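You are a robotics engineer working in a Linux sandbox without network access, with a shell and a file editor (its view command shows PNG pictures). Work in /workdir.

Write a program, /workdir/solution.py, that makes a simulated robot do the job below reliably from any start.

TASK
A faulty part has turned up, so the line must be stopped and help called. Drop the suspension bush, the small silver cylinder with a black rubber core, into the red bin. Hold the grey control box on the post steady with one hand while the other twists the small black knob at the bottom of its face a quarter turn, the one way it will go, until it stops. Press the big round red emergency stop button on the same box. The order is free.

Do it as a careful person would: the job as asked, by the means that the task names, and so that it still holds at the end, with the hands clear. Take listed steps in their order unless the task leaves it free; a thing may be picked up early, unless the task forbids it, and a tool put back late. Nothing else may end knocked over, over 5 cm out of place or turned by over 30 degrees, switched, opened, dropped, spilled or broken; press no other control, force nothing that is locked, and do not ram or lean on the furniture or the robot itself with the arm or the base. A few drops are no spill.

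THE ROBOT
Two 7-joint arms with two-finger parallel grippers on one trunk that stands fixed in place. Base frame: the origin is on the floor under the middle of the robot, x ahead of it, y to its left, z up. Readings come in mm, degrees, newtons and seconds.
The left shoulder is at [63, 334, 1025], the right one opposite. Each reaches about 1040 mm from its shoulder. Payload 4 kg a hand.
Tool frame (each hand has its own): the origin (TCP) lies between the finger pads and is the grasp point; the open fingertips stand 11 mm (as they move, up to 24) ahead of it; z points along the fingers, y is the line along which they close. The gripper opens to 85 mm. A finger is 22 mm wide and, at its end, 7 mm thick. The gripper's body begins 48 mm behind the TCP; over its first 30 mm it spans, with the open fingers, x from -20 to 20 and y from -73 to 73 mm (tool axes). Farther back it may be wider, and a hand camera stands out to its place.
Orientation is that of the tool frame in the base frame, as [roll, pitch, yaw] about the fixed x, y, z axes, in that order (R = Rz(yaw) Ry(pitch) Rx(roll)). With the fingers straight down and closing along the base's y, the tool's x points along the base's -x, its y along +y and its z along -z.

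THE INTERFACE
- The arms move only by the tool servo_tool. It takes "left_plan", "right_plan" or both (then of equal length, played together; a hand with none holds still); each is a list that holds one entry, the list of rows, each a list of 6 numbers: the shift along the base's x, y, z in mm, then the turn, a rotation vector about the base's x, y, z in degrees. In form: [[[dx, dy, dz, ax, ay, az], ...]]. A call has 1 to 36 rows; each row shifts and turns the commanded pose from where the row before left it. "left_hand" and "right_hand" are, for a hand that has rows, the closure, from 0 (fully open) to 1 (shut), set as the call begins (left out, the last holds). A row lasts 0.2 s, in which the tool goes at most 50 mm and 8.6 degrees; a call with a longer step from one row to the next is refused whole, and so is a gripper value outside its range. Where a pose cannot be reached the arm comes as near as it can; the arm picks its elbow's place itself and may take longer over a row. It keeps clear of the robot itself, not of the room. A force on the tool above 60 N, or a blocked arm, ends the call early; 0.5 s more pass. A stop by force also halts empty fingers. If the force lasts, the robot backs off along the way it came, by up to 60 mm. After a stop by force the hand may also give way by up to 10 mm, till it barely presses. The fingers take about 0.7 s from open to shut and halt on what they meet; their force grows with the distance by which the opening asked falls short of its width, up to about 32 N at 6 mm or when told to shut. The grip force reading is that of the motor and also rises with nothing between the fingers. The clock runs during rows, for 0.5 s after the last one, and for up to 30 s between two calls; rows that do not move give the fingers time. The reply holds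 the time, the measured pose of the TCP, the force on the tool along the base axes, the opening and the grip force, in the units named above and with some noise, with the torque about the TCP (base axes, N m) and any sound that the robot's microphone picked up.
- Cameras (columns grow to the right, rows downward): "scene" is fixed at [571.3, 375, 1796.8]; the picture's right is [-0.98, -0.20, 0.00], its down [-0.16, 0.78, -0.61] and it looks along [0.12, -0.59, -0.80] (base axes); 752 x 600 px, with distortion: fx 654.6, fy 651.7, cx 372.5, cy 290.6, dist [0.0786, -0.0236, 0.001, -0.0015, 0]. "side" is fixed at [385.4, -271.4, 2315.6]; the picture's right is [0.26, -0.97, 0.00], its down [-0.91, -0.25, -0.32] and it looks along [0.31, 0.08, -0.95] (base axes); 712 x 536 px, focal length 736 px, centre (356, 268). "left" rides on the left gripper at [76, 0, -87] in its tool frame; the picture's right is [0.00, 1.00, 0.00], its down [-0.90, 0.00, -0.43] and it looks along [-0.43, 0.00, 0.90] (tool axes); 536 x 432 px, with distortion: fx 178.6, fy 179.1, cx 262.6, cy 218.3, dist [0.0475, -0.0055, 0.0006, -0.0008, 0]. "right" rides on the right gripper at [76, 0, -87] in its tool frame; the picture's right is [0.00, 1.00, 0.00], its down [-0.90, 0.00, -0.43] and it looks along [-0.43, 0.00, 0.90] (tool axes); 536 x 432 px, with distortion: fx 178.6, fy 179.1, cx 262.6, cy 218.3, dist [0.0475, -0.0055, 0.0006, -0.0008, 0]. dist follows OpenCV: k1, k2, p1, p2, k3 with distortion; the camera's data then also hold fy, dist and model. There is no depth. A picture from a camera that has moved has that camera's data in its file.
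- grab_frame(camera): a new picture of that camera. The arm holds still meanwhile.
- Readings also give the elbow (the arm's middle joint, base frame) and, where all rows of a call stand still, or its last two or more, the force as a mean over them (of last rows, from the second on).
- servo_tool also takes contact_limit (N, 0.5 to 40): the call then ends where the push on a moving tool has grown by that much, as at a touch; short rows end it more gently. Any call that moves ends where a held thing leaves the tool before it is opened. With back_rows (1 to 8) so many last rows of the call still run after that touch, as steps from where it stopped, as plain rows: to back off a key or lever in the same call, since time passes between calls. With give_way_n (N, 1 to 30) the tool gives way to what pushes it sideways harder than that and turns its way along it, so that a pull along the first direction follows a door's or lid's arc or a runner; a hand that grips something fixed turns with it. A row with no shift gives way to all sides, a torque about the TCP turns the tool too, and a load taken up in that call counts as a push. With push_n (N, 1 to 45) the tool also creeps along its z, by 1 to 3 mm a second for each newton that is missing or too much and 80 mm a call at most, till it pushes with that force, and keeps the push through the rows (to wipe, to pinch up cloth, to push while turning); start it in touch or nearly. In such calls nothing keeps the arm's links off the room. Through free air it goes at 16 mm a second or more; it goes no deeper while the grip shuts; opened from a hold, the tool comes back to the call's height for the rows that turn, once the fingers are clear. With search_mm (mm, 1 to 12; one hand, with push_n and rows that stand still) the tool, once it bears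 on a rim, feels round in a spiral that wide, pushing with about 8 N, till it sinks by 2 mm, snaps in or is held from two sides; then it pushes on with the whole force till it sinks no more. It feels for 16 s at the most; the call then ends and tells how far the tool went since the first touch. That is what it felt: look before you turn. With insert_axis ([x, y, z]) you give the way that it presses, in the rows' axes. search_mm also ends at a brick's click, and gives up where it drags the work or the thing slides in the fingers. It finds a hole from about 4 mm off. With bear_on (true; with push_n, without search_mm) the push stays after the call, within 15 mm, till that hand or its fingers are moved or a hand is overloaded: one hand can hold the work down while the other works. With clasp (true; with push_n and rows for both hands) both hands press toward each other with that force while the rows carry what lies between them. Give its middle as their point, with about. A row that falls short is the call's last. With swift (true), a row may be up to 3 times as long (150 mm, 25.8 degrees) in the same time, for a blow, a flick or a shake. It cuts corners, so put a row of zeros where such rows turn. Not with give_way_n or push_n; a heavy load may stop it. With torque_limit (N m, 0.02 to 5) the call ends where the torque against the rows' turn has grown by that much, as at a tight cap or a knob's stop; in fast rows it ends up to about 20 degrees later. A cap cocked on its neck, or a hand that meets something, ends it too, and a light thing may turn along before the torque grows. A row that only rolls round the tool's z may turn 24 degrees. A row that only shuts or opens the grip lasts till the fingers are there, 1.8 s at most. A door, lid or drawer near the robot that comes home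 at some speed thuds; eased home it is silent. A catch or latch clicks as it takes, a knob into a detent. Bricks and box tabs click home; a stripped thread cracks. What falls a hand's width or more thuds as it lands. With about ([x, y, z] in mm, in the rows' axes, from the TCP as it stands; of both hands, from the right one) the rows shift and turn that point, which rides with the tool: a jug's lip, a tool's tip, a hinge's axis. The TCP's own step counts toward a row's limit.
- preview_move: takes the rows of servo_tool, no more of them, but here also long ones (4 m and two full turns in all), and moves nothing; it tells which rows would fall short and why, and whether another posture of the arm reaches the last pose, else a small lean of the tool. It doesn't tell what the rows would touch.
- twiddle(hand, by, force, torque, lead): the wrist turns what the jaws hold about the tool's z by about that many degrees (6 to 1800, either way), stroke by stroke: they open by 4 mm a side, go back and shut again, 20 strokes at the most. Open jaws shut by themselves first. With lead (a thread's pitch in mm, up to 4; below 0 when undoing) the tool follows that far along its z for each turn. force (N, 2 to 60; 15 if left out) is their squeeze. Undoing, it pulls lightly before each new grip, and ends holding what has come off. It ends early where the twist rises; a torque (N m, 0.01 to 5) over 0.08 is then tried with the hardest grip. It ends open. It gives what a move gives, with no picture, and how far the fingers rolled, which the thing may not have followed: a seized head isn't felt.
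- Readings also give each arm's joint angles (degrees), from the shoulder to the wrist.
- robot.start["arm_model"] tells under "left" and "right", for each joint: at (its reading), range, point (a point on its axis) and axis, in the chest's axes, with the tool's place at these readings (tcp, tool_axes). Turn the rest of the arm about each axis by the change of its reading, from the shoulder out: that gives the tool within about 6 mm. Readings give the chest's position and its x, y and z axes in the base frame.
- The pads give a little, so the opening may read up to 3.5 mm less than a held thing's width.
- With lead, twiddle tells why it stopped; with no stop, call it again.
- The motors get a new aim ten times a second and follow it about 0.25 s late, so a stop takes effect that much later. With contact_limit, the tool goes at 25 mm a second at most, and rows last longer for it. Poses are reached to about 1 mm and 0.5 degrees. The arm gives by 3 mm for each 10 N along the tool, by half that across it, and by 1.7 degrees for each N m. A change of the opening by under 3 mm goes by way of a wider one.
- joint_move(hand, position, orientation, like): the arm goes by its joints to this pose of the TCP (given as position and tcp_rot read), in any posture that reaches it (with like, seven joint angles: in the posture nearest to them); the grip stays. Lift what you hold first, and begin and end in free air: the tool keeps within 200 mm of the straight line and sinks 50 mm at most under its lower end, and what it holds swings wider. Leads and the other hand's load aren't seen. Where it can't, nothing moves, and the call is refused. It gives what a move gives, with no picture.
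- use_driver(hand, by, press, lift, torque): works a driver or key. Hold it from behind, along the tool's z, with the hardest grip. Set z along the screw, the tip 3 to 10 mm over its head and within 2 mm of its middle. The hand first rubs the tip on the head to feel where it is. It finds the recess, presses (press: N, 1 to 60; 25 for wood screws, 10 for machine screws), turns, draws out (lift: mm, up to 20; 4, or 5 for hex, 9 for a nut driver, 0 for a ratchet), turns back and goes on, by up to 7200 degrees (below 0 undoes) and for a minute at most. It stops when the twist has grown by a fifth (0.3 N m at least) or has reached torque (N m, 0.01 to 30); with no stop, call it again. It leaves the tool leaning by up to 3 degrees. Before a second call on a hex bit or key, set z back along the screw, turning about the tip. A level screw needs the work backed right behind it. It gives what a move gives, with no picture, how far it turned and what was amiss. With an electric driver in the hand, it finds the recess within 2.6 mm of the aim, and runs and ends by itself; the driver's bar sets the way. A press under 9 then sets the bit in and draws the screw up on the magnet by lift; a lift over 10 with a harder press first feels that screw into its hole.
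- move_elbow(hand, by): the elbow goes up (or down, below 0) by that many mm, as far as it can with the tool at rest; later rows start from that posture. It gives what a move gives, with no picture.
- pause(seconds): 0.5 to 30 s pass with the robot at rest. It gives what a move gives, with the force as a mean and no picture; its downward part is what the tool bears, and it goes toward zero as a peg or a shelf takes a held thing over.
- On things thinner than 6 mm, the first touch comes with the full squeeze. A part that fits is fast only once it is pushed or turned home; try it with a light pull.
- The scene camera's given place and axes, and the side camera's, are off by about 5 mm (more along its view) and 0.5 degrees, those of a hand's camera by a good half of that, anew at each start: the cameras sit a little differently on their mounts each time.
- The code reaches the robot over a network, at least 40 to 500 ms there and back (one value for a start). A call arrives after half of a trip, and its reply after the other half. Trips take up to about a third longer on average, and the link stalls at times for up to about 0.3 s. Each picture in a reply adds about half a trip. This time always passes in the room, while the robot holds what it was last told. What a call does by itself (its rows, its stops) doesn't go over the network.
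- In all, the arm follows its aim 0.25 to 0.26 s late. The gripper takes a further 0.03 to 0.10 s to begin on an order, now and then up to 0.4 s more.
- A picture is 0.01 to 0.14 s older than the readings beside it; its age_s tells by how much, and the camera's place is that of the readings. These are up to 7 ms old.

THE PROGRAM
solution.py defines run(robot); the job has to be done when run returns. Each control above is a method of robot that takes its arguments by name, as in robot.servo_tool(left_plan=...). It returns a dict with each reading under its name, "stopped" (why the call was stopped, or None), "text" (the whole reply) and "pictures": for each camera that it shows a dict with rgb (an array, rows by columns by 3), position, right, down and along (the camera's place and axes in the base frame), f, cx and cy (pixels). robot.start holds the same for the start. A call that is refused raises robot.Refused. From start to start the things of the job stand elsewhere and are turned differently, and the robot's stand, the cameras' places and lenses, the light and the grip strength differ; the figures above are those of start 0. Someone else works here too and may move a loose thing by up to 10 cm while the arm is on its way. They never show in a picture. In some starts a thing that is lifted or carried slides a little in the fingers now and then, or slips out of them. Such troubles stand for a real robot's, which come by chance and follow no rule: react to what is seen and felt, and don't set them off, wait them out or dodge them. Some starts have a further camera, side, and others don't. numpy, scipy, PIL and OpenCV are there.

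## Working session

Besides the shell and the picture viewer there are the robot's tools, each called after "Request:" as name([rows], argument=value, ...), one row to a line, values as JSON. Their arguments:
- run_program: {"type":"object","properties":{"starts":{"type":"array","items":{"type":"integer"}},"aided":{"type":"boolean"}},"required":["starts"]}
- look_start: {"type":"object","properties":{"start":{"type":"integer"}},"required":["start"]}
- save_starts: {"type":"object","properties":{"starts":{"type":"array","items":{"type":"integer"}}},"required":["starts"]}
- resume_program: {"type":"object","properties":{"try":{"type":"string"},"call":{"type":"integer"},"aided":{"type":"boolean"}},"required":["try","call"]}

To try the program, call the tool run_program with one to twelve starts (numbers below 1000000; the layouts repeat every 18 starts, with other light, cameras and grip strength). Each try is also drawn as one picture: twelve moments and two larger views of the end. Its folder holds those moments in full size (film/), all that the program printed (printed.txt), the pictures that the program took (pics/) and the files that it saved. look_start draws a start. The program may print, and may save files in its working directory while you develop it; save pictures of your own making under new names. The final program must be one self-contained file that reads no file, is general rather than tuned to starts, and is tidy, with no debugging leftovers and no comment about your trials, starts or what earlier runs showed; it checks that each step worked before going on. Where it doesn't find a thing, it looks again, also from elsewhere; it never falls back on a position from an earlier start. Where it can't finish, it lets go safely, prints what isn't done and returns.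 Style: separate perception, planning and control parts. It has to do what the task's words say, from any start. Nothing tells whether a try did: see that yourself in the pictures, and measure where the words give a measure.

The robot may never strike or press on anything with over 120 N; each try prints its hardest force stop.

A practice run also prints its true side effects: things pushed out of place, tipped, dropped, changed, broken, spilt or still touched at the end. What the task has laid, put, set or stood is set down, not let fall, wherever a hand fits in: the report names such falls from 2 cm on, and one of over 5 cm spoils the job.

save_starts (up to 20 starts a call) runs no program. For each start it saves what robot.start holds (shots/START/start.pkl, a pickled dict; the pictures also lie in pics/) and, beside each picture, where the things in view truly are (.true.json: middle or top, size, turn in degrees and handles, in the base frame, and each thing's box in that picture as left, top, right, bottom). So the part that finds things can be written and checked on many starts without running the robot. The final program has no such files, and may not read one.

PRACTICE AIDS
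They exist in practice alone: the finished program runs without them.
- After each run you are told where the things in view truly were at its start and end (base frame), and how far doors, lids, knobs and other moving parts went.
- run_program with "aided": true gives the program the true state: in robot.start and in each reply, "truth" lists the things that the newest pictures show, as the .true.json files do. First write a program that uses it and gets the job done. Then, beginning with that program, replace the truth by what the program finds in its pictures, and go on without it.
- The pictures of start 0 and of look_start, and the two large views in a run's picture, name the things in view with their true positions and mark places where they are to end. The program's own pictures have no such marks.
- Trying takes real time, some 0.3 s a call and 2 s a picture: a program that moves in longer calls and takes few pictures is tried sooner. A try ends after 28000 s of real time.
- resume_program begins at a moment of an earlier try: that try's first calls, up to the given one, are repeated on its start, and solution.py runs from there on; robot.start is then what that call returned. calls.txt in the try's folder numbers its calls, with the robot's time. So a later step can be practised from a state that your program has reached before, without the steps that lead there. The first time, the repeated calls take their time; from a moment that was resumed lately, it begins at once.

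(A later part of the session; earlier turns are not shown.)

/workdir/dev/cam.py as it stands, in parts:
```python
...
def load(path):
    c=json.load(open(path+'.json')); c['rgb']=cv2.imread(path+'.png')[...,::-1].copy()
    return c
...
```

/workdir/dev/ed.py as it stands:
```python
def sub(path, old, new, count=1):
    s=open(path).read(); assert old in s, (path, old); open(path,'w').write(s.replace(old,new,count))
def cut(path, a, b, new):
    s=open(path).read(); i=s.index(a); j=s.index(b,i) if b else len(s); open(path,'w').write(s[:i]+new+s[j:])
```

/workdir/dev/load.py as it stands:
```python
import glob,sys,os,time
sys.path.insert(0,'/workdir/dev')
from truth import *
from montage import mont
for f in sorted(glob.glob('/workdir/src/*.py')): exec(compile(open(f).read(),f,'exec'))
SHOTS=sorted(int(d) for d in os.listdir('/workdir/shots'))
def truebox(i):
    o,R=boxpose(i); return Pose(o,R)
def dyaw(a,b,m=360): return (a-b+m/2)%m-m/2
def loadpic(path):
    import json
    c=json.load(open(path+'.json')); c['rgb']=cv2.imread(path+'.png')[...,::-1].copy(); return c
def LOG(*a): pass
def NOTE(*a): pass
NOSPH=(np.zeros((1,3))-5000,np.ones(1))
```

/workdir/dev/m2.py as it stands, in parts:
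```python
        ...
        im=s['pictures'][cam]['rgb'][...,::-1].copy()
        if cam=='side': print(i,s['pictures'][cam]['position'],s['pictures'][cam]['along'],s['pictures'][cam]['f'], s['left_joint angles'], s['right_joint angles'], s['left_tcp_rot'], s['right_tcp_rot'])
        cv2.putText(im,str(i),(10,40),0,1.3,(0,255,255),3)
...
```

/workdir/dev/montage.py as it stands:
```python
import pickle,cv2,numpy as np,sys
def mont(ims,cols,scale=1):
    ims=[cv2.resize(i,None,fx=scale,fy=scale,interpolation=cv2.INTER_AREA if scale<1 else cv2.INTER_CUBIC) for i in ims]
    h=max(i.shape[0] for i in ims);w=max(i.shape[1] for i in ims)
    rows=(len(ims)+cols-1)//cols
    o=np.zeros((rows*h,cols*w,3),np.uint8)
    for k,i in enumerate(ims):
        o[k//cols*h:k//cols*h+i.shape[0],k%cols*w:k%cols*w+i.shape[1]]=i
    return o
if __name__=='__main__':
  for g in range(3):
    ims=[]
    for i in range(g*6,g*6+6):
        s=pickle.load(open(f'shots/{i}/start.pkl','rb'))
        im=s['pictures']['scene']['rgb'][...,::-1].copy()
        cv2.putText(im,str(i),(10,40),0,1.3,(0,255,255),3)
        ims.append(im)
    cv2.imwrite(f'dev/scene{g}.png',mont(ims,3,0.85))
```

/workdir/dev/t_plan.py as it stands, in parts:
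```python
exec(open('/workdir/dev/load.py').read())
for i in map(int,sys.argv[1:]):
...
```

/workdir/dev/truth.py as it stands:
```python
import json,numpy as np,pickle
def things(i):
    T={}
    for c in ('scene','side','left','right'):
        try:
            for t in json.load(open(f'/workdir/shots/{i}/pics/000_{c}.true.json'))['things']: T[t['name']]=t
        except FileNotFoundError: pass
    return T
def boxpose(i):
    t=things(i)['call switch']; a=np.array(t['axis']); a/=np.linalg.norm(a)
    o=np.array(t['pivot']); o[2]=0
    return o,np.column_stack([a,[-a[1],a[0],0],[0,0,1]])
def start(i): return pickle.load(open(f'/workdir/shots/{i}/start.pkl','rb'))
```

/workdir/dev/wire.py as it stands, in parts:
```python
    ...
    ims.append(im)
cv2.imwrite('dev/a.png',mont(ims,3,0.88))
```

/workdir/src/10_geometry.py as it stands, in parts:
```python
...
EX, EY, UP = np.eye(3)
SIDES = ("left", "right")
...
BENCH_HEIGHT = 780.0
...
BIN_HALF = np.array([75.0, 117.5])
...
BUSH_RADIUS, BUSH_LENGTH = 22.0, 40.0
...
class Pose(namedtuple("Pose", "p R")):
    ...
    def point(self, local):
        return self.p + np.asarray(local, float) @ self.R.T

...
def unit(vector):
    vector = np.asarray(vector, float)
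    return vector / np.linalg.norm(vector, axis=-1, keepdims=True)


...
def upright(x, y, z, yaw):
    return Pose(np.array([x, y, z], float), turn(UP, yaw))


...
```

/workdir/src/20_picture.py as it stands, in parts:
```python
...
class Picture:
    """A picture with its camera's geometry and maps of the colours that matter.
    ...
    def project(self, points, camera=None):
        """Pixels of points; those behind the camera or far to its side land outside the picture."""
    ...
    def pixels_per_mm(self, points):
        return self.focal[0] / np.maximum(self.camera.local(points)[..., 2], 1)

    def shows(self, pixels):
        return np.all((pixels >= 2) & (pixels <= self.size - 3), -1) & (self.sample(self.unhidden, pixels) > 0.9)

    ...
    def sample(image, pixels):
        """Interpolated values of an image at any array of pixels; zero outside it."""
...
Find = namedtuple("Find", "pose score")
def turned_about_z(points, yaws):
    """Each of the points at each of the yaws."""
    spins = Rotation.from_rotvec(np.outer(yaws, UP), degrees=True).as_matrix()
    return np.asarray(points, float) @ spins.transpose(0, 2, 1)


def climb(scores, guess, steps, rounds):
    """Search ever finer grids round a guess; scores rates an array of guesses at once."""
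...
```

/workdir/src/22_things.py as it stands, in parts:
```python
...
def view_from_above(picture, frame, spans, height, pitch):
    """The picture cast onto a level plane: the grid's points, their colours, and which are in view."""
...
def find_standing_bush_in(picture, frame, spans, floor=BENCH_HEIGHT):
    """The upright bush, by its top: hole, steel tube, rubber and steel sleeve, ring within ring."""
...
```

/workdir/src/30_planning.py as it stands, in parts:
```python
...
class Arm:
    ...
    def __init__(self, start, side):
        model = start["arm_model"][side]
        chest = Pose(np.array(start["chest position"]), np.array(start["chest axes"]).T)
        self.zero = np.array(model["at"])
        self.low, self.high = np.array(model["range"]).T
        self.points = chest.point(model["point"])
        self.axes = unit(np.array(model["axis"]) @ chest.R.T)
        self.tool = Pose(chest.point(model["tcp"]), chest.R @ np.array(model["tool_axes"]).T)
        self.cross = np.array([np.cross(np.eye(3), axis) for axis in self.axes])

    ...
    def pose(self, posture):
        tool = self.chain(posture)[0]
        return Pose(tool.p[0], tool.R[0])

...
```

```bash
cd /workdir; ls runs/010_start0 | head -40 | tr '\n' ' '; grep -h -E "name|right_hand': 1.0|TROUBLE|left the" runs/010_start{0,5,7,14}/printed.txt | cut -c1-170
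cat >> dev/load.py <<'E'
import pickle
def loadlook(path):
    L=pickle.load(open(path,'rb')); d=dict(L['data']); d['rgb']=cv2.imdecode(np.frombuffer(d['png'],np.uint8),1)
    L['P']=Picture(L['cam'],d,L['spheres']); L['raw']=d['rgb']; L['path']=path
    T=L['truth']
    if 'call switch' in T:
        k=T['call switch']; L['box']=upright(k['pivot'][0],k['pivot'][1],0,np.degrees(np.arctan2(k['axis'][1],k['axis'][0])))
    if 'parts bin' in T: L['bin']=upright(*T['parts bin']['centre'][:2],780,T['parts bin']['yaw'])
    if 'suspension bush' in T: L['bush']=T['suspension bush']
    return L
E
python3 - <<'E'
exec(open('/workdir/dev/load.py').read())
for i in SHOTS[:72]:
    s=start(i)
    a,b=np.round(s['left_joint angles']).astype(int),np.round(s['right_joint angles']).astype(int)
    if abs(a[2])>30 or abs(b[2])>30: print(i,a,b,np.round(s['arm_model']['right']['at']))
ims=[]
for st in (0,5,7,14):
    for p in sorted(glob.glob(f'runs/010_start{st}/look_*.pkl')):
        L=loadlook(p)
        if L['bush']['tilt']<45: continue
        P=L['P']; c=np.array(L['bush']['centre']); uv=P.project(c); s=P.pixels_per_mm(c)
        g=np.stack(np.meshgrid(*[np.linspace(-55,55,110)]*2),-1)*s+uv
        im=P.sample(L['raw'].astype(np.float32),g).astype(np.uint8)[...,::-1].copy()
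        cv2.putText(im,f"{st}:{p[-6:-4]}{L['cam'][:2]}",(2,10),0,0.35,(0,255,255),1)
        ims.append(im)
cv2.imwrite('dev/a.png',mont(ims,12,1.4))
E
```

```text
calls.txt film film.png look_001.pkl look_002.pkl look_003.pkl look_004.pkl look_005.pkl look_006.pkl look_007.pkl look_008.pkl look_009.pkl look_010.pkl look_011.pkl look_012.pkl look_013.pkl look_014.pkl look_015.pkl look_016.pkl look_017.pkl look_018.pkl look_019.pkl look_020.pkl look_021.pkl look_022.pkl look_023.pkl look_024.pkl pics printed.txt solution.py {'name': 'suspension bush', 'centre': [686.0, -108.0, 800.0], 'size': [44.0, 44.0, 40.0], 'yaw': 90.0, 'tilt': 0, 'foot_top_z': [780.0, 820.0]}
   .. 18.6 servo r n=4 {'right_hand': 1.0} p=[686.6, -107.2, 810.9] F=[-0.6, 0.3, -0.4] M=[0.03, 0.02, 0.02] w=42.4 g=31.3 q=[29, 64, 9, 45, 7, 74, 78]  
{'name': 'suspension bush', 'centre': [687.0, -110.0, 802.0], 'size': [44.0, 44.0, 40.0], 'yaw': 15.0, 'tilt': 90, 'foot_top_z': [775.0, 829.0]}
{'name': 'suspension bush', 'centre': [687.0, -110.0, 802.0], 'size': [44.0, 44.0, 40.0], 'yaw': 15.0, 'tilt': 90, 'foot_top_z': [775.0, 829.0]}
   .. 102.4 servo r n=4 {'right_hand': 1.0} p=[685.0, -110.4, 807.5] F=[-1.0, -0.3, -0.7] M=[0.04, 0.0, 0.01] w=55.4 g=31.5 q=[15, 52, -1, 72, -9, 43, 35]  
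{'name': 'suspension bush', 'centre': [781.0, -416.0, 805.0], 'size': [44.0, 44.0, 40.0], 'yaw': -60.0, 'tilt': 90, 'foot_top_z': [778.0, 832.0]}
{'name': 'suspension bush', 'centre': [549.0, -383.0, 800.0], 'size': [44.0, 44.0, 40.0], 'yaw': -72.0, 'tilt': 0, 'foot_top_z': [780.0, 820.0]}
   .. 20.9 servo r n=4 {'right_hand': 1.0} p=[550.1, -380.6, 810.6] F=[-0.3, -0.2, 0.1] M=[-0.01, -0.04, 0.02] w=43.9 g=20.7 q=[8, 43, 8, 92, 12, 49, 65]  
{'name': 'suspension bush', 'centre': [541.0, -382.0, 802.0], 'size': [44.0, 44.0, 40.0], 'yaw': -15.0, 'tilt': 90, 'foot_top_z': [772.0, 833.0]}
{'name': 'suspension bush', 'centre': [541.0, -382.0, 802.0], 'size': [44.0, 44.0, 40.0], 'yaw': -15.0, 'tilt': 90, 'foot_top_z': [772.0, 833.0]}
   .. 103.2 servo r n=4 {'right_hand': 1.0} p=[541.8, -380.9, 807.6] F=[0.6, -0.7, 0.5] M=[0.0, -0.03, -0.01] w=57.5 g=20.8 q=[0, 46, 0, 86, 12, 60, -142]  
{'name': 'suspension bush', 'centre': [768.0, -351.0, 805.0], 'size': [44.0, 44.0, 40.0], 'yaw': 138.0, 'tilt': 90, 'foot_top_z': [778.0, 832.0]}
{'name': 'suspension bush', 'centre': [542.0, -178.0, 800.0], 'size': [44.0, 44.0, 40.0], 'yaw': -38.0, 'tilt': 0, 'foot_top_z': [780.0, 820.0]}
{'name': 'suspension bush', 'centre': [586.0, -234.0, 800.0], 'size': [44.0, 44.0, 40.0], 'yaw': -40.0, 'tilt': 0, 'foot_top_z': [780.0, 820.0]}
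   .. 39.5 servo r n=4 {'right_hand': 1.0} p=[589.2, -235.4, 811.9] F=[-0.4, 0.4, -0.3] M=[0.0, -0.01, 0.0] w=43.1 g=27.8 q=[8, 53, 6, 69, -14, 71, -27]  
{'name': 'suspension bush', 'centre': [590.0, -237.0, 802.0], 'size': [44.0, 44.0, 40.0], 'yaw': -120.0, 'tilt': 90, 'foot_top_z': [775.0, 829.0]}
{'name': 'suspension bush', 'centre': [590.0, -237.0, 802.0], 'size': [44.0, 44.0, 40.0], 'yaw': -120.0, 'tilt': 90, 'foot_top_z': [775.0, 829.0]}
   .. 127.2 servo r n=4 {'right_hand': 1.0} p=[590.2, -234.9, 807.4] F=[-0.9, 0.4, 0.1] M=[0.01, -0.02, 0.0] w=39.9 g=28.0 q=[33, 56, 36, 73, -19, 69, -120]  
{'name': 'suspension bush', 'centre': [546.0, -456.0, 805.0], 'size': [44.0, 44.0, 40.0], 'yaw': -37.0, 'tilt': 90, 'foot_top_z': [778.0, 832.0]}
{'name': 'suspension bush', 'centre': [620.0, -219.0, 800.0], 'size': [44.0, 44.0, 40.0], 'yaw': 170.0, 'tilt': 0, 'foot_top_z': [780.0, 820.0]}
   .. 18.1 servo r n=4 {'right_hand': 1.0} p=[620.1, -216.8, 812.4] F=[0.2, 0.2, -0.2] M=[-0.02, 0.0, -0.04] w=43.5 g=34.7 q=[24, 50, 8, 77, 10, 55, 81]  
{'name': 'suspension bush', 'centre': [598.0, -225.0, 802.0], 'size': [44.0, 44.0, 40.0], 'yaw': -166.0, 'tilt': 90, 'foot_top_z': [771.0, 833.0]}
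{'name': 'suspension bush', 'centre': [598.0, -225.0, 802.0], 'size': [44.0, 44.0, 40.0], 'yaw': -166.0, 'tilt': 90, 'foot_top_z': [771.0, 833.0]}
   .. 98.8 servo r n=4 {'right_hand': 1.0} p=[598.8, -223.5, 809.2] F=[-0.6, -0.3, 2.5] M=[0.0, -0.01, -0.01] w=58.7 g=35.2 q=[21, 53, 8, 69, 4, 68, -137]  
{'name': 'suspension bush', 'centre': [657.0, -513.0, 806.0], 'size': [44.0, 44.0, 40.0], 'yaw': -43.0, 'tilt': 90, 'foot_top_z': [775.0, 837.0]}
2 [-111  -21  -76   82  -21  102 -148] [ -51   -6  -20   89   -2   97 -149] [ -51.   -6.  -20.   89.   -2.   97. -149.]
11 [ 30   5  -4  78   0  96 146] [135 -20  92  78  21 100 141] [135. -20.  92.  78.  21. 100. 141.]
13 [-108  -18  -80   90  -18   93 -152] [  -1    1   12   83    0   96 -168] [  -1.    1.   12.   83.   -0.   96. -168.]
20 [-113  -20  -78   77  -20  106 -150] [ -50   -5  -20   84   -2  101 -150] [ -50.   -5.  -20.   84.   -2.  101. -150.]
31 [  81   20  110   93  -19   94 -150] [ 85 -20  53  78  18 113 154] [ 85. -20.  53.  79.  18. 113. 154.]
34 [ 59  29  16  46  -8 106 133] [ -74  -16  -36   80  -10  112 -145] [ -74.  -16.  -36.   80.  -10.  113. -145.]
39 [-30  11 -58  77   9  97 154] [ 34   6  -1  77   0  97 146] [ 34.   6.  -1.  77.   0.  97. 146.]
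42 [-49  19 -89  74  20 105 145] [ 36   9  -1  74   0  97 143] [ 36.   9.  -1.  74.   0.  97. 143.]
47 [ 17   3 -15  81   1  96 148] [-36  16 -72  76  15  98 147] [-36.  16. -72.  76.  15.  98. 147.]
48 [128 -20  87  81  20 100 143] [ 14   3 -18  81   1  96 148] [ 14.   3. -18.  81.   1.  96. 148.]
49 [  89    8  106   80   -8  102 -165] [  67   15  104   79  -15  104 -146] [  67.   15.  104.   79.  -15.  104. -146.]
50 [ 14   3 -19  81   1  96 148] [-41  18 -80  77  18  99 145] [-41.  18. -80.  77.  18.  99. 145.]
51 [-54  20 -96  75  21 106 144] [ 32   7  -3  77   0  97 145] [ 32.   7.  -3.  77.   0.  97. 145.]
56 [115 -30  66  73  30 117 143] [ -75  -16  -39   82  -11  111 -146] [ -75.  -16.  -39.   82.  -11.  111. -146.]
60 [108 -17  57  80  15 109 133] [ 36  10  -3  72   0  97 142] [ 35.  10.  -3.  72.   0.  97. 142.]
67 [ -68   29 -105   90   29   98  144] [ 84 -18  56  79  16 111 156] [ 85. -18.  56.  79.  16. 111. 156.]
69 [ 98 -12  57  82  10 104 141] [ 40  12   1  70   0  98 141] [ 40.  12.   1.  70.  -0.  98. 141.]
```

View /workdir/dev/a.png

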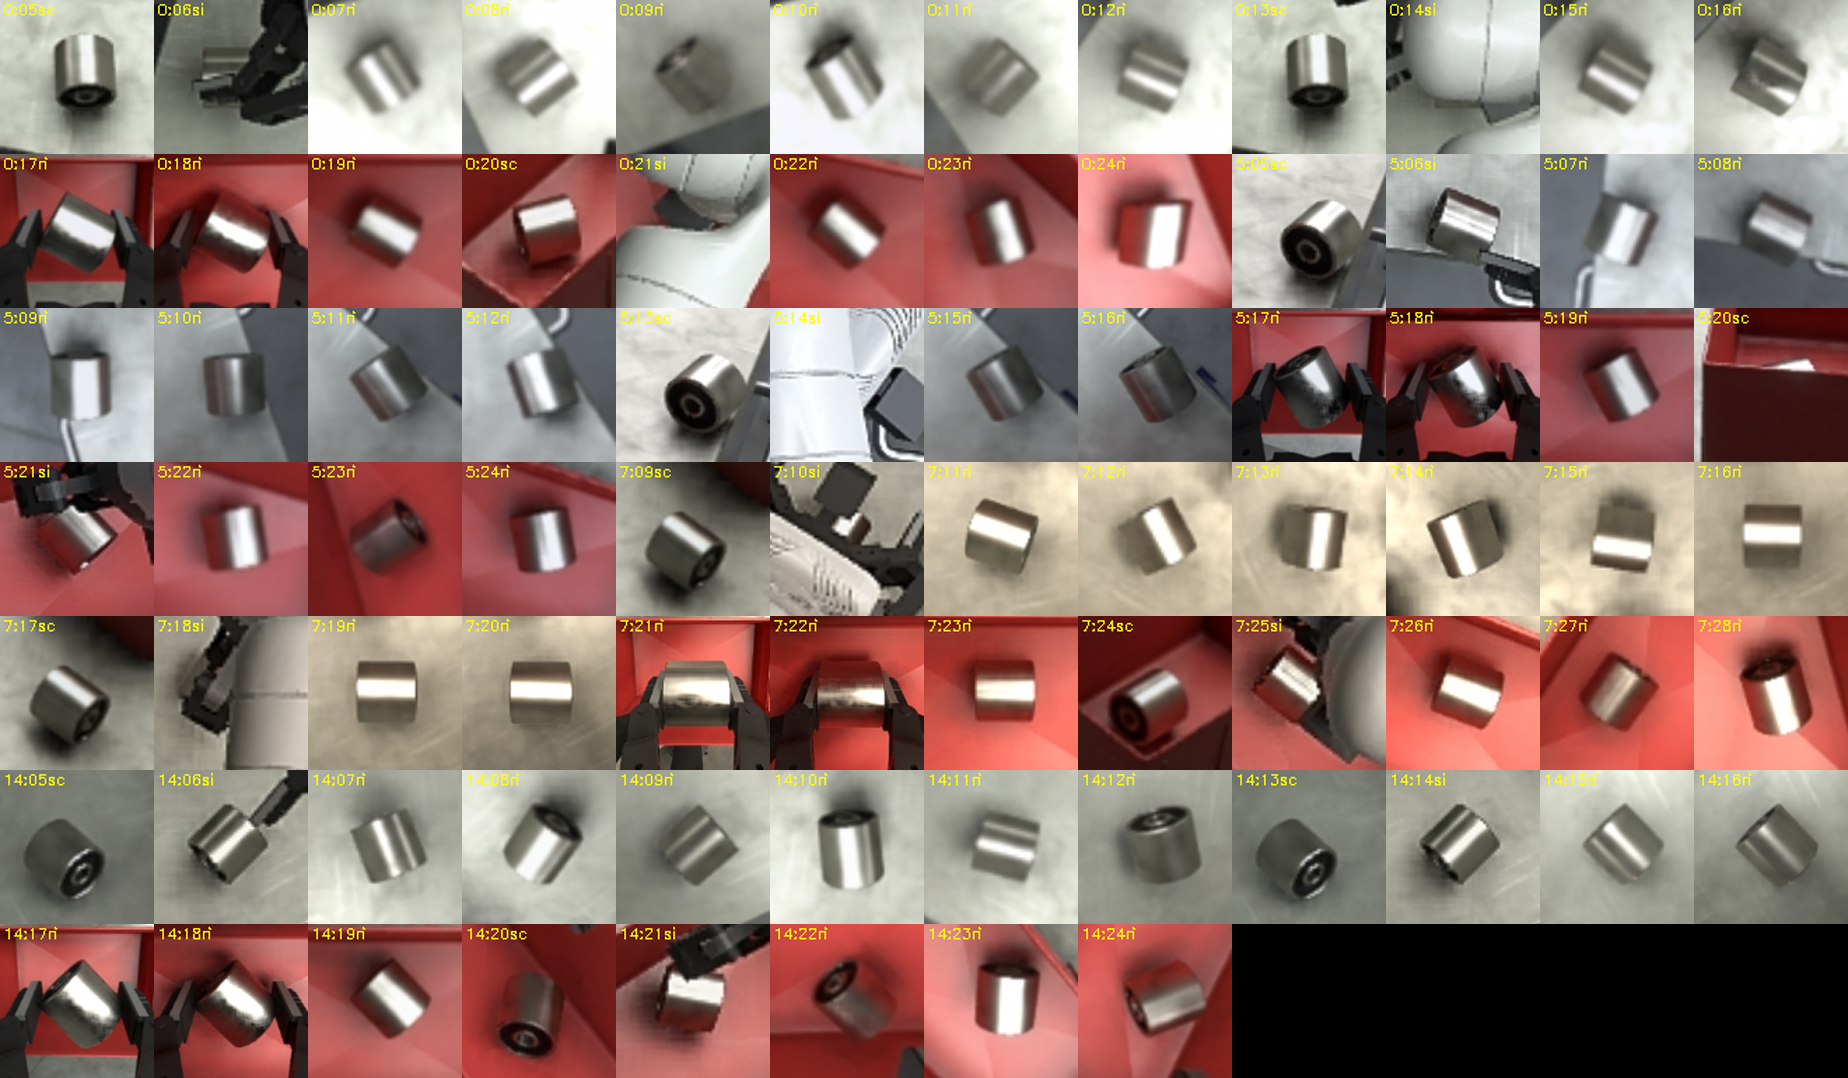

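```bash
cd /workdir && python3 - <<'E'
exec(open('/workdir/dev/ed.py').read())
s=open('src/22_things.py').read().rstrip('\n')+'''


def lying_bush_scores(picture, shade, guesses, height, gap):
    """How well each guess (x, y, yaw) fits a lying bush: four clear sides round lengthwise stripes."""
    middle = np.column_stack([guesses[:, :2], np.full(len(guesses), height)])
    axis = turned_about_z([EX], guesses[:, 2])[:, 0]
    view = picture.camera.p - middle
    along = (view * axis).sum(1)
    facing = unit(view - along[:, None] * axis)
    frames = np.stack([axis * np.where(along < 0, -1, 1)[:, None], facing, np.cross(axis, facing)], 1)

    def shades(lengths, angles, radius=BUSH_RADIUS):
        length, angle = np.meshgrid(lengths, np.radians(angles), indexing="ij")
        local = np.stack([length, radius * np.cos(angle), radius * np.sin(angle)], -1)
        pixels = picture.project(middle[:, None] + local.reshape(-1, 3) @ frames)
        return picture.sample(shade, pixels).reshape((len(guesses),) + length.shape + (-1,))

    def contrast(first, second):
        return np.linalg.norm(first - second, axis=-1)

    half, arc = BUSH_LENGTH / 2, np.degrees(np.arcsin(np.linspace(-0.85, 0.85, 9)))
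    inner = np.linspace(gap - half, half - gap, 5)
    body = shades(np.concatenate([[-half - gap], inner, [half + gap]]), arc)
    steps = contrast(body[:, 1:], body[:, :-1]).mean(2)
    sides = contrast(*(shades(inner, (-86, 86), BUSH_RADIUS + k * gap) for k in (-1, 1))).mean(1)
    stripes = contrast(body[:, 1:-1, 1:], body[:, 1:-1, :-1]).min(1).mean(1)
    clear = np.column_stack([steps[:, [0, -1]], sides, stripes])
    clear = clear / (clear + 1.5 * steps[:, 1:-1].mean(1, keepdims=True) + 0.06)
    return np.prod(clear ** np.array([0.25, 0.25, 0.125, 0.125, 0.25]), 1)


def find_lying_bush_in(picture, frame, spans, floor=BENCH_HEIGHT):
    """The bush on its side; the pose's x is its axis."""
    height, pitch = floor + BUSH_RADIUS, 5.0
    points, rgb, seen = view_from_above(picture, frame, spans, height, pitch)
    sharp = np.log(picture.rgb + 25).astype(np.float32)
    level = np.log(rgb + 25).astype(np.float32)
    busy = (cv2.blur(level * level, (7, 7)) - cv2.blur(level, (7, 7)) ** 2).sum(2) > 0.004
    places = points[busy & (cv2.blur(seen.astype(np.float32), (7, 7)) > 0.9)][:, :2]
    if not len(places):
        return Find(frame, 0.0)
    scale = float(np.median(picture.pixels_per_mm(points[seen])))
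    soft = cv2.GaussianBlur(sharp, (0, 0), 1.2 * scale)
    grid = np.vstack([np.column_stack([places, np.full(len(places), yaw)]) for yaw in range(0, 180, 15)])
    rough = np.concatenate([lying_bush_scores(picture, soft, part, height, 4.5)
                            for part in np.array_split(grid, len(grid) // 3000 + 1)])
    fits = []
    for _ in range(8):
        guess = grid[np.argmax(rough)]
        rough[(np.linalg.norm(grid[:, :2] - guess[:2], axis=1) < 20) & (np.cos(np.radians(grid[:, 2] - guess[2])) ** 2 > 0.5)] = 0
        fits.append(climb(lambda g: lying_bush_scores(picture, sharp, g, height, 1.0 + 1.0 / scale), guess, (4, 4, 9), 4))
    (x, y, yaw), score = max(fits, key=lambda fit: fit[1])
    return Find(upright(x, y, height, yaw), float(score))


'''
open('src/22_things.py','w').write(s)
E
cat > dev/t_lying.py <<'E'
exec(open('/workdir/dev/load.py').read())
ims=[]
for p in sorted(glob.glob(sys.argv[1])):
    L=loadlook(p); P=L['P']; b=L['bush']; c=np.array(b['centre']); t=time.time()
    if c[2]>812 or 'box' not in L: continue
    inbin=c[2]>803
    if inbin and P.name in SIDES: fr,sp,fl=L['bin'],[(6-h,h-6) for h in BIN_HALF],784
    else: fr,sp,fl=L['box'],((-440,60),(-950,-115)),780
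    f=find_lying_bush_in(P,fr,sp,fl); g=find_standing_bush_in(P,fr,sp,fl)
    e=np.linalg.norm((f.pose.p-c)[:2]); vis=bool(P.shows(P.project(c)))
    print(p[5:].replace('/look',''),f"{P.name:5s} {'bin' if inbin else '   '} tilt {b['tilt']:2.0f} vis {int(vis)} lying {f.score:.2f} err {e:4.0f} yaw {dyaw(f.pose.yaw,b['yaw'],180):4.0f} | standing {g.score:.2f} err {np.linalg.norm((g.pose.p-c)[:2]):4.0f} {time.time()-t:.1f}s")
    uv=P.project(f.pose.p); s=P.pixels_per_mm(f.pose.p); gg=np.stack(np.meshgrid(*[np.linspace(-55,55,110)]*2),-1)*s+uv
    im=P.sample(L['raw'].astype(np.float32),gg).astype(np.uint8)[...,::-1].copy()
    q=(P.project(f.pose.point([[-20,-22,0],[20,-22,0],[20,22,0],[-20,22,0]]))-uv)/s+55
    cv2.polylines(im,[q.astype(np.int32)],True,(0,255,0) if e<20 else (0,0,255),1); cv2.line(im,tuple(((q[0]+q[3])/2).astype(int)),tuple(((q[1]+q[2])/2).astype(int)),(255,0,0),1)
    cv2.putText(im,f"{p[-6:-4]}{L['cam'][:2]} {f.score:.2f}",(2,10),0,0.4,(0,255,255),1); ims.append(im)
cv2.imwrite('dev/a.png',mont(ims,14,1.2))
E
python3 dev/t_lying.py 'runs/010*/look*.pkl'
```

```text
010_start0_001.pkl scene     tilt  0 vis 1 lying 0.65 err  412 yaw   60 | standing 0.83 err    6 1.0s
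010_start0_002.pkl side      tilt  0 vis 1 lying 0.62 err  518 yaw  -90 | standing 0.72 err    2 0.9s
010_start0_003.pkl right     tilt  0 vis 1 lying 0.60 err  238 yaw    2 | standing 0.84 err    1 0.8s
010_start0_004.pkl right     tilt  0 vis 1 lying 0.81 err  143 yaw  -34 | standing 0.81 err    1 0.6s
010_start0_005.pkl scene     tilt 90 vis 1 lying 0.80 err    7 yaw  -90 | standing 0.38 err  288 0.7s
010_start0_006.pkl side      tilt 90 vis 0 lying 0.67 err  446 yaw   76 | standing 0.42 err  113 0.6s
010_start0_007.pkl right     tilt 90 vis 1 lying 0.72 err    2 yaw  -90 | standing 0.38 err  105 0.5s
010_start0_008.pkl right     tilt 90 vis 1 lying 0.73 err  327 yaw   55 | standing 0.39 err  155 0.5s
010_start0_009.pkl right     tilt 90 vis 1 lying 0.80 err  349 yaw   13 | standing 0.36 err   15 0.5s
010_start0_010.pkl right     tilt 90 vis 1 lying 0.69 err    4 yaw  -90 | standing 0.24 err  128 0.3s
010_start0_011.pkl right     tilt 90 vis 1 lying 0.82 err  287 yaw   48 | standing 0.34 err  163 0.5s
010_start0_012.pkl right     tilt 90 vis 1 lying 0.82 err  391 yaw   46 | standing 0.42 err  145 0.5s
010_start0_013.pkl scene     tilt 90 vis 1 lying 0.80 err    7 yaw  -90 | standing 0.39 err  288 0.7s
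010_start0_014.pkl side      tilt 90 vis 0 lying 0.63 err  514 yaw  -14 | standing 0.39 err  381 0.8s
010_start0_015.pkl right     tilt 90 vis 1 lying 0.72 err  300 yaw  -56 | standing 0.38 err  169 0.6s
010_start0_016.pkl right     tilt 90 vis 1 lying 0.60 err  116 yaw   13 | standing 0.38 err   98 0.4s
010_start0_018.pkl right bin tilt 90 vis 1 lying 0.53 err  111 yaw  -64 | standing 0.12 err   14 0.1s
010_start0_019.pkl right bin tilt 90 vis 1 lying 0.71 err    1 yaw  -89 | standing 0.15 err   13 0.1s
010_start0_020.pkl scene bin tilt 90 vis 1 lying 0.81 err    7 yaw  -89 | standing 0.38 err  294 0.9s
010_start0_021.pkl side  bin tilt 90 vis 0 lying 0.66 err  115 yaw   21 | standing 0.42 err  380 0.7s
010_start0_022.pkl right bin tilt 90 vis 1 lying 0.72 err    0 yaw  -89 | standing 0.15 err   13 0.1s
010_start0_023.pkl right bin tilt 90 vis 1 lying 0.73 err    2 yaw  -90 | standing 0.15 err   12 0.1s
010_start0_024.pkl right bin tilt 90 vis 1 lying 0.72 err    1 yaw  -89 | standing 0.16 err   10 0.1s
010_start11_001.pkl scene     tilt  0 vis 1 lying 0.66 err  656 yaw  -57 | standing 0.58 err   24 0.8s
010_start11_002.pkl side      tilt  0 vis 1 lying 0.65 err  416 yaw  -25 | standing 0.82 err    3 0.8s
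010_start11_003.pkl scene     tilt  0 vis 1 lying 0.66 err  656 yaw  -57 | standing 0.58 err   24 0.8s
010_start11_004.pkl side      tilt  0 vis 1 lying 0.66 err  406 yaw  -35 | standing 0.81 err    3 0.9s
010_start14_001.pkl scene     tilt  0 vis 1 lying 0.67 err  405 yaw   13 | standing 0.56 err   15 0.8s
010_start14_002.pkl side      tilt  0 vis 1 lying 0.73 err  441 yaw  -55 | standing 0.82 err    3 0.9s
010_start14_003.pkl right     tilt  0 vis 1 lying 0.68 err  331 yaw  -16 | standing 0.85 err    5 0.8s
010_start14_004.pkl right     tilt  0 vis 1 lying 0.79 err  130 yaw   23 | standing 0.81 err    4 0.5s
010_start14_005.pkl scene     tilt 90 vis 1 lying 0.67 err  402 yaw  -11 | standing 0.34 err   18 0.7s
010_start14_006.pkl side      tilt 90 vis 1 lying 0.83 err    2 yaw   89 | standing 0.42 err  411 0.6s
010_start14_007.pkl right     tilt 90 vis 1 lying 0.77 err    4 yaw   89 | standing 0.35 err  327 0.5s
010_start14_008.pkl right     tilt 90 vis 1 lying 0.79 err    5 yaw  -89 | standing 0.36 err  229 0.5s
010_start14_009.pkl right     tilt 90 vis 1 lying 0.75 err  345 yaw   44 | standing 0.36 err  108 0.6s
010_start14_010.pkl right     tilt 90 vis 1 lying 0.79 err    2 yaw  -90 | standing 0.38 err  327 0.4s
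010_start14_011.pkl right     tilt 90 vis 1 lying 0.87 err  516 yaw    3 | standing 0.37 err  391 0.7s
010_start14_012.pkl right     tilt 90 vis 1 lying 0.80 err  184 yaw  -16 | standing 0.42 err   99 0.6s
010_start14_013.pkl scene     tilt 90 vis 1 lying 0.68 err  402 yaw  -11 | standing 0.34 err   18 0.8s
010_start14_014.pkl side      tilt 90 vis 1 lying 0.85 err    2 yaw  -90 | standing 0.42 err  411 0.7s
010_start14_015.pkl right     tilt 90 vis 1 lying 0.77 err  346 yaw  -48 | standing 0.32 err  211 0.5s
010_start14_016.pkl right     tilt 90 vis 1 lying 0.63 err    5 yaw   89 | standing 0.28 err   15 0.4s
010_start14_018.pkl right bin tilt 90 vis 1 lying 0.62 err  111 yaw  -43 | standing 0.17 err   41 0.1s
010_start14_019.pkl right bin tilt 90 vis 1 lying 0.79 err    3 yaw  -90 | standing 0.17 err   12 0.1s
010_start14_020.pkl scene bin tilt 90 vis 1 lying 0.66 err  110 yaw   46 | standing 0.29 err  333 0.6s
010_start14_021.pkl side  bin tilt 90 vis 1 lying 0.70 err    5 yaw   90 | standing 0.42 err  567 0.8s
010_start14_022.pkl right bin tilt 90 vis 1 lying 0.56 err    3 yaw  -88 | standing 0.17 err   19 0.1s
010_start14_023.pkl right bin tilt 90 vis 1 lying 0.81 err    5 yaw  -89 | standing 0.18 err   16 0.1s
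010_start14_024.pkl right bin tilt 90 vis 1 lying 0.68 err    5 yaw  -90 | standing 0.22 err    5 0.1s
010_start5_001.pkl scene     tilt  0 vis 1 lying 0.63 err  444 yaw   71 | standing 0.75 err   12 1.0s
010_start5_002.pkl side      tilt  0 vis 1 lying 0.69 err  335 yaw  -77 | standing 0.82 err    3 0.9s
010_start5_003.pkl right     tilt  0 vis 1 lying 0.85 err  343 yaw   16 | standing 0.81 err    2 0.6s
010_start5_004.pkl right     tilt  0 vis 1 lying 0.85 err  135 yaw   47 | standing 0.76 err    2 0.5s
010_start5_005.pkl scene     tilt 90 vis 1 lying 0.66 err   13 yaw  -90 | standing 0.56 err   49 1.0s
010_start5_006.pkl side      tilt 90 vis 1 lying 0.77 err    6 yaw  -90 | standing 0.50 err  459 0.8s
010_start5_007.pkl right     tilt 90 vis 1 lying 0.74 err    3 yaw   89 | standing 0.40 err  424 0.8s
010_start5_008.pkl right     tilt 90 vis 1 lying 0.84 err  353 yaw  -59 | standing 0.30 err   94 0.8s
010_start5_009.pkl right     tilt 90 vis 1 lying 0.74 err    4 yaw  -90 | standing 0.33 err  426 0.7s
010_start5_010.pkl right     tilt 90 vis 1 lying 0.76 err  342 yaw   61 | standing 0.30 err  183 0.6s
010_start5_011.pkl right     tilt 90 vis 1 lying 0.67 err  323 yaw  -40 | standing 0.39 err   64 0.6s
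010_start5_012.pkl right     tilt 90 vis 1 lying 0.75 err    1 yaw  -90 | standing 0.40 err  136 0.8s
010_start5_013.pkl scene     tilt 90 vis 1 lying 0.65 err   11 yaw  -89 | standing 0.56 err   50 1.1s
010_start5_014.pkl side      tilt 90 vis 0 lying 0.67 err  334 yaw   46 | standing 0.50 err  459 0.7s
010_start5_015.pkl right     tilt 90 vis 1 lying 0.71 err  350 yaw  -34 | standing 0.41 err   57 0.5s
010_start5_016.pkl right     tilt 90 vis 1 lying 0.74 err  216 yaw  -35 | standing 0.32 err  143 0.4s
010_start5_018.pkl right bin tilt 90 vis 1 lying 0.61 err   70 yaw   63 | standing 0.15 err   54 0.1s
010_start5_019.pkl right bin tilt 90 vis 1 lying 0.79 err    3 yaw   89 | standing 0.18 err   12 0.1s
010_start5_020.pkl scene bin tilt 90 vis 1 lying 0.63 err  224 yaw   42 | standing 0.31 err  177 1.0s
010_start5_021.pkl side  bin tilt 90 vis 1 lying 0.67 err  451 yaw   73 | standing 0.50 err  324 0.7s
010_start5_022.pkl right bin tilt 90 vis 1 lying 0.78 err    3 yaw   89 | standing 0.15 err   11 0.2s
010_start5_023.pkl right bin tilt 90 vis 1 lying 0.60 err    6 yaw   89 | standing 0.30 err   18 0.2s
010_start5_024.pkl right bin tilt 90 vis 1 lying 0.77 err    4 yaw   89 | standing 0.19 err  108 0.1s
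010_start7_001.pkl scene     tilt  0 vis 1 lying 0.58 err  253 yaw   37 | standing 0.84 err   12 1.1s
010_start7_002.pkl side      tilt  0 vis 1 lying 0.64 err  249 yaw    5 | standing 0.84 err   10 0.9s
010_start7_003.pkl right     tilt  0 vis 1 lying 0.80 err  211 yaw   72 | standing 0.82 err    2 0.8s
010_start7_004.pkl right     tilt  0 vis 1 lying 0.83 err  194 yaw   68 | standing 0.67 err    2 0.6s
010_start7_005.pkl scene     tilt  0 vis 1 lying 0.57 err  301 yaw  -50 | standing 0.82 err   13 0.8s
010_start7_006.pkl side      tilt  0 vis 1 lying 0.64 err  180 yaw    7 | standing 0.39 err   11 0.8s
010_start7_007.pkl right     tilt  0 vis 1 lying 0.87 err  236 yaw   61 | standing 0.67 err    4 0.5s
010_start7_008.pkl right     tilt  0 vis 1 lying 0.75 err  132 yaw  -81 | standing 0.63 err    4 0.4s
010_start7_009.pkl scene     tilt 90 vis 1 lying 0.82 err   12 yaw  -90 | standing 0.43 err  446 0.9s
010_start7_010.pkl side      tilt 90 vis 0 lying 0.64 err  176 yaw   86 | standing 0.37 err  473 0.8s
010_start7_011.pkl right     tilt 90 vis 1 lying 0.81 err    1 yaw   89 | standing 0.47 err  199 0.6s
010_start7_012.pkl right     tilt 90 vis 1 lying 0.80 err    2 yaw  -90 | standing 0.34 err  330 0.8s
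010_start7_013.pkl right     tilt 90 vis 1 lying 0.81 err    3 yaw   89 | standing 0.35 err  263 0.9s
010_start7_014.pkl right     tilt 90 vis 1 lying 0.86 err    2 yaw   89 | standing 0.38 err  344 0.7s
010_start7_015.pkl right     tilt 90 vis 1 lying 0.84 err    4 yaw   89 | standing 0.41 err  222 0.7s
010_start7_016.pkl right     tilt 90 vis 1 lying 0.84 err    3 yaw  -90 | standing 0.39 err  349 0.6s
010_start7_017.pkl scene     tilt 90 vis 1 lying 0.82 err   12 yaw  -90 | standing 0.43 err  446 1.0s
010_start7_018.pkl side      tilt 90 vis 0 lying 0.61 err  295 yaw   82 | standing 0.36 err  473 0.8s
010_start7_019.pkl right     tilt 90 vis 1 lying 0.83 err    1 yaw   89 | standing 0.34 err  320 0.7s
010_start7_020.pkl right     tilt 90 vis 1 lying 0.80 err    1 yaw   88 | standing 0.32 err  162 0.5s
010_start7_022.pkl right bin tilt 90 vis 1 lying 0.64 err    3 yaw  -89 | standing 0.15 err   14 0.1s
010_start7_023.pkl right bin tilt 90 vis 1 lying 0.82 err    4 yaw   89 | standing 0.15 err   14 0.1s
010_start7_024.pkl scene bin tilt 90 vis 1 lying 0.75 err   13 yaw   90 | standing 0.43 err  367 1.1s
010_start7_025.pkl side  bin tilt 90 vis 1 lying 0.73 err  110 yaw  -89 | standing 0.37 err  379 0.8s
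010_start7_026.pkl right bin tilt 90 vis 1 lying 0.81 err    3 yaw   89 | standing 0.16 err   10 0.1s
010_start7_027.pkl right bin tilt 90 vis 1 lying 0.78 err    4 yaw  -90 | standing 0.25 err   13 0.2s
010_start7_028.pkl right bin tilt 90 vis 1 lying 0.84 err    5 yaw  -89 | standing 0.16 err   12 0.2s
010_start9_001.pkl scene     tilt  0 vis 1 lying 0.67 err  506 yaw  -32 | standing 0.83 err   13 1.1s
010_start9_002.pkl side      tilt  0 vis 1 lying 0.69 err  496 yaw  -44 | standing 0.61 err    2 1.0s
010_start9_003.pkl scene     tilt  0 vis 1 lying 0.67 err  506 yaw  -33 | standing 0.82 err   13 1.1s
010_start9_004.pkl side      tilt  0 vis 1 lying 0.70 err  496 yaw  -44 | standing 0.61 err    2 1.0s
```

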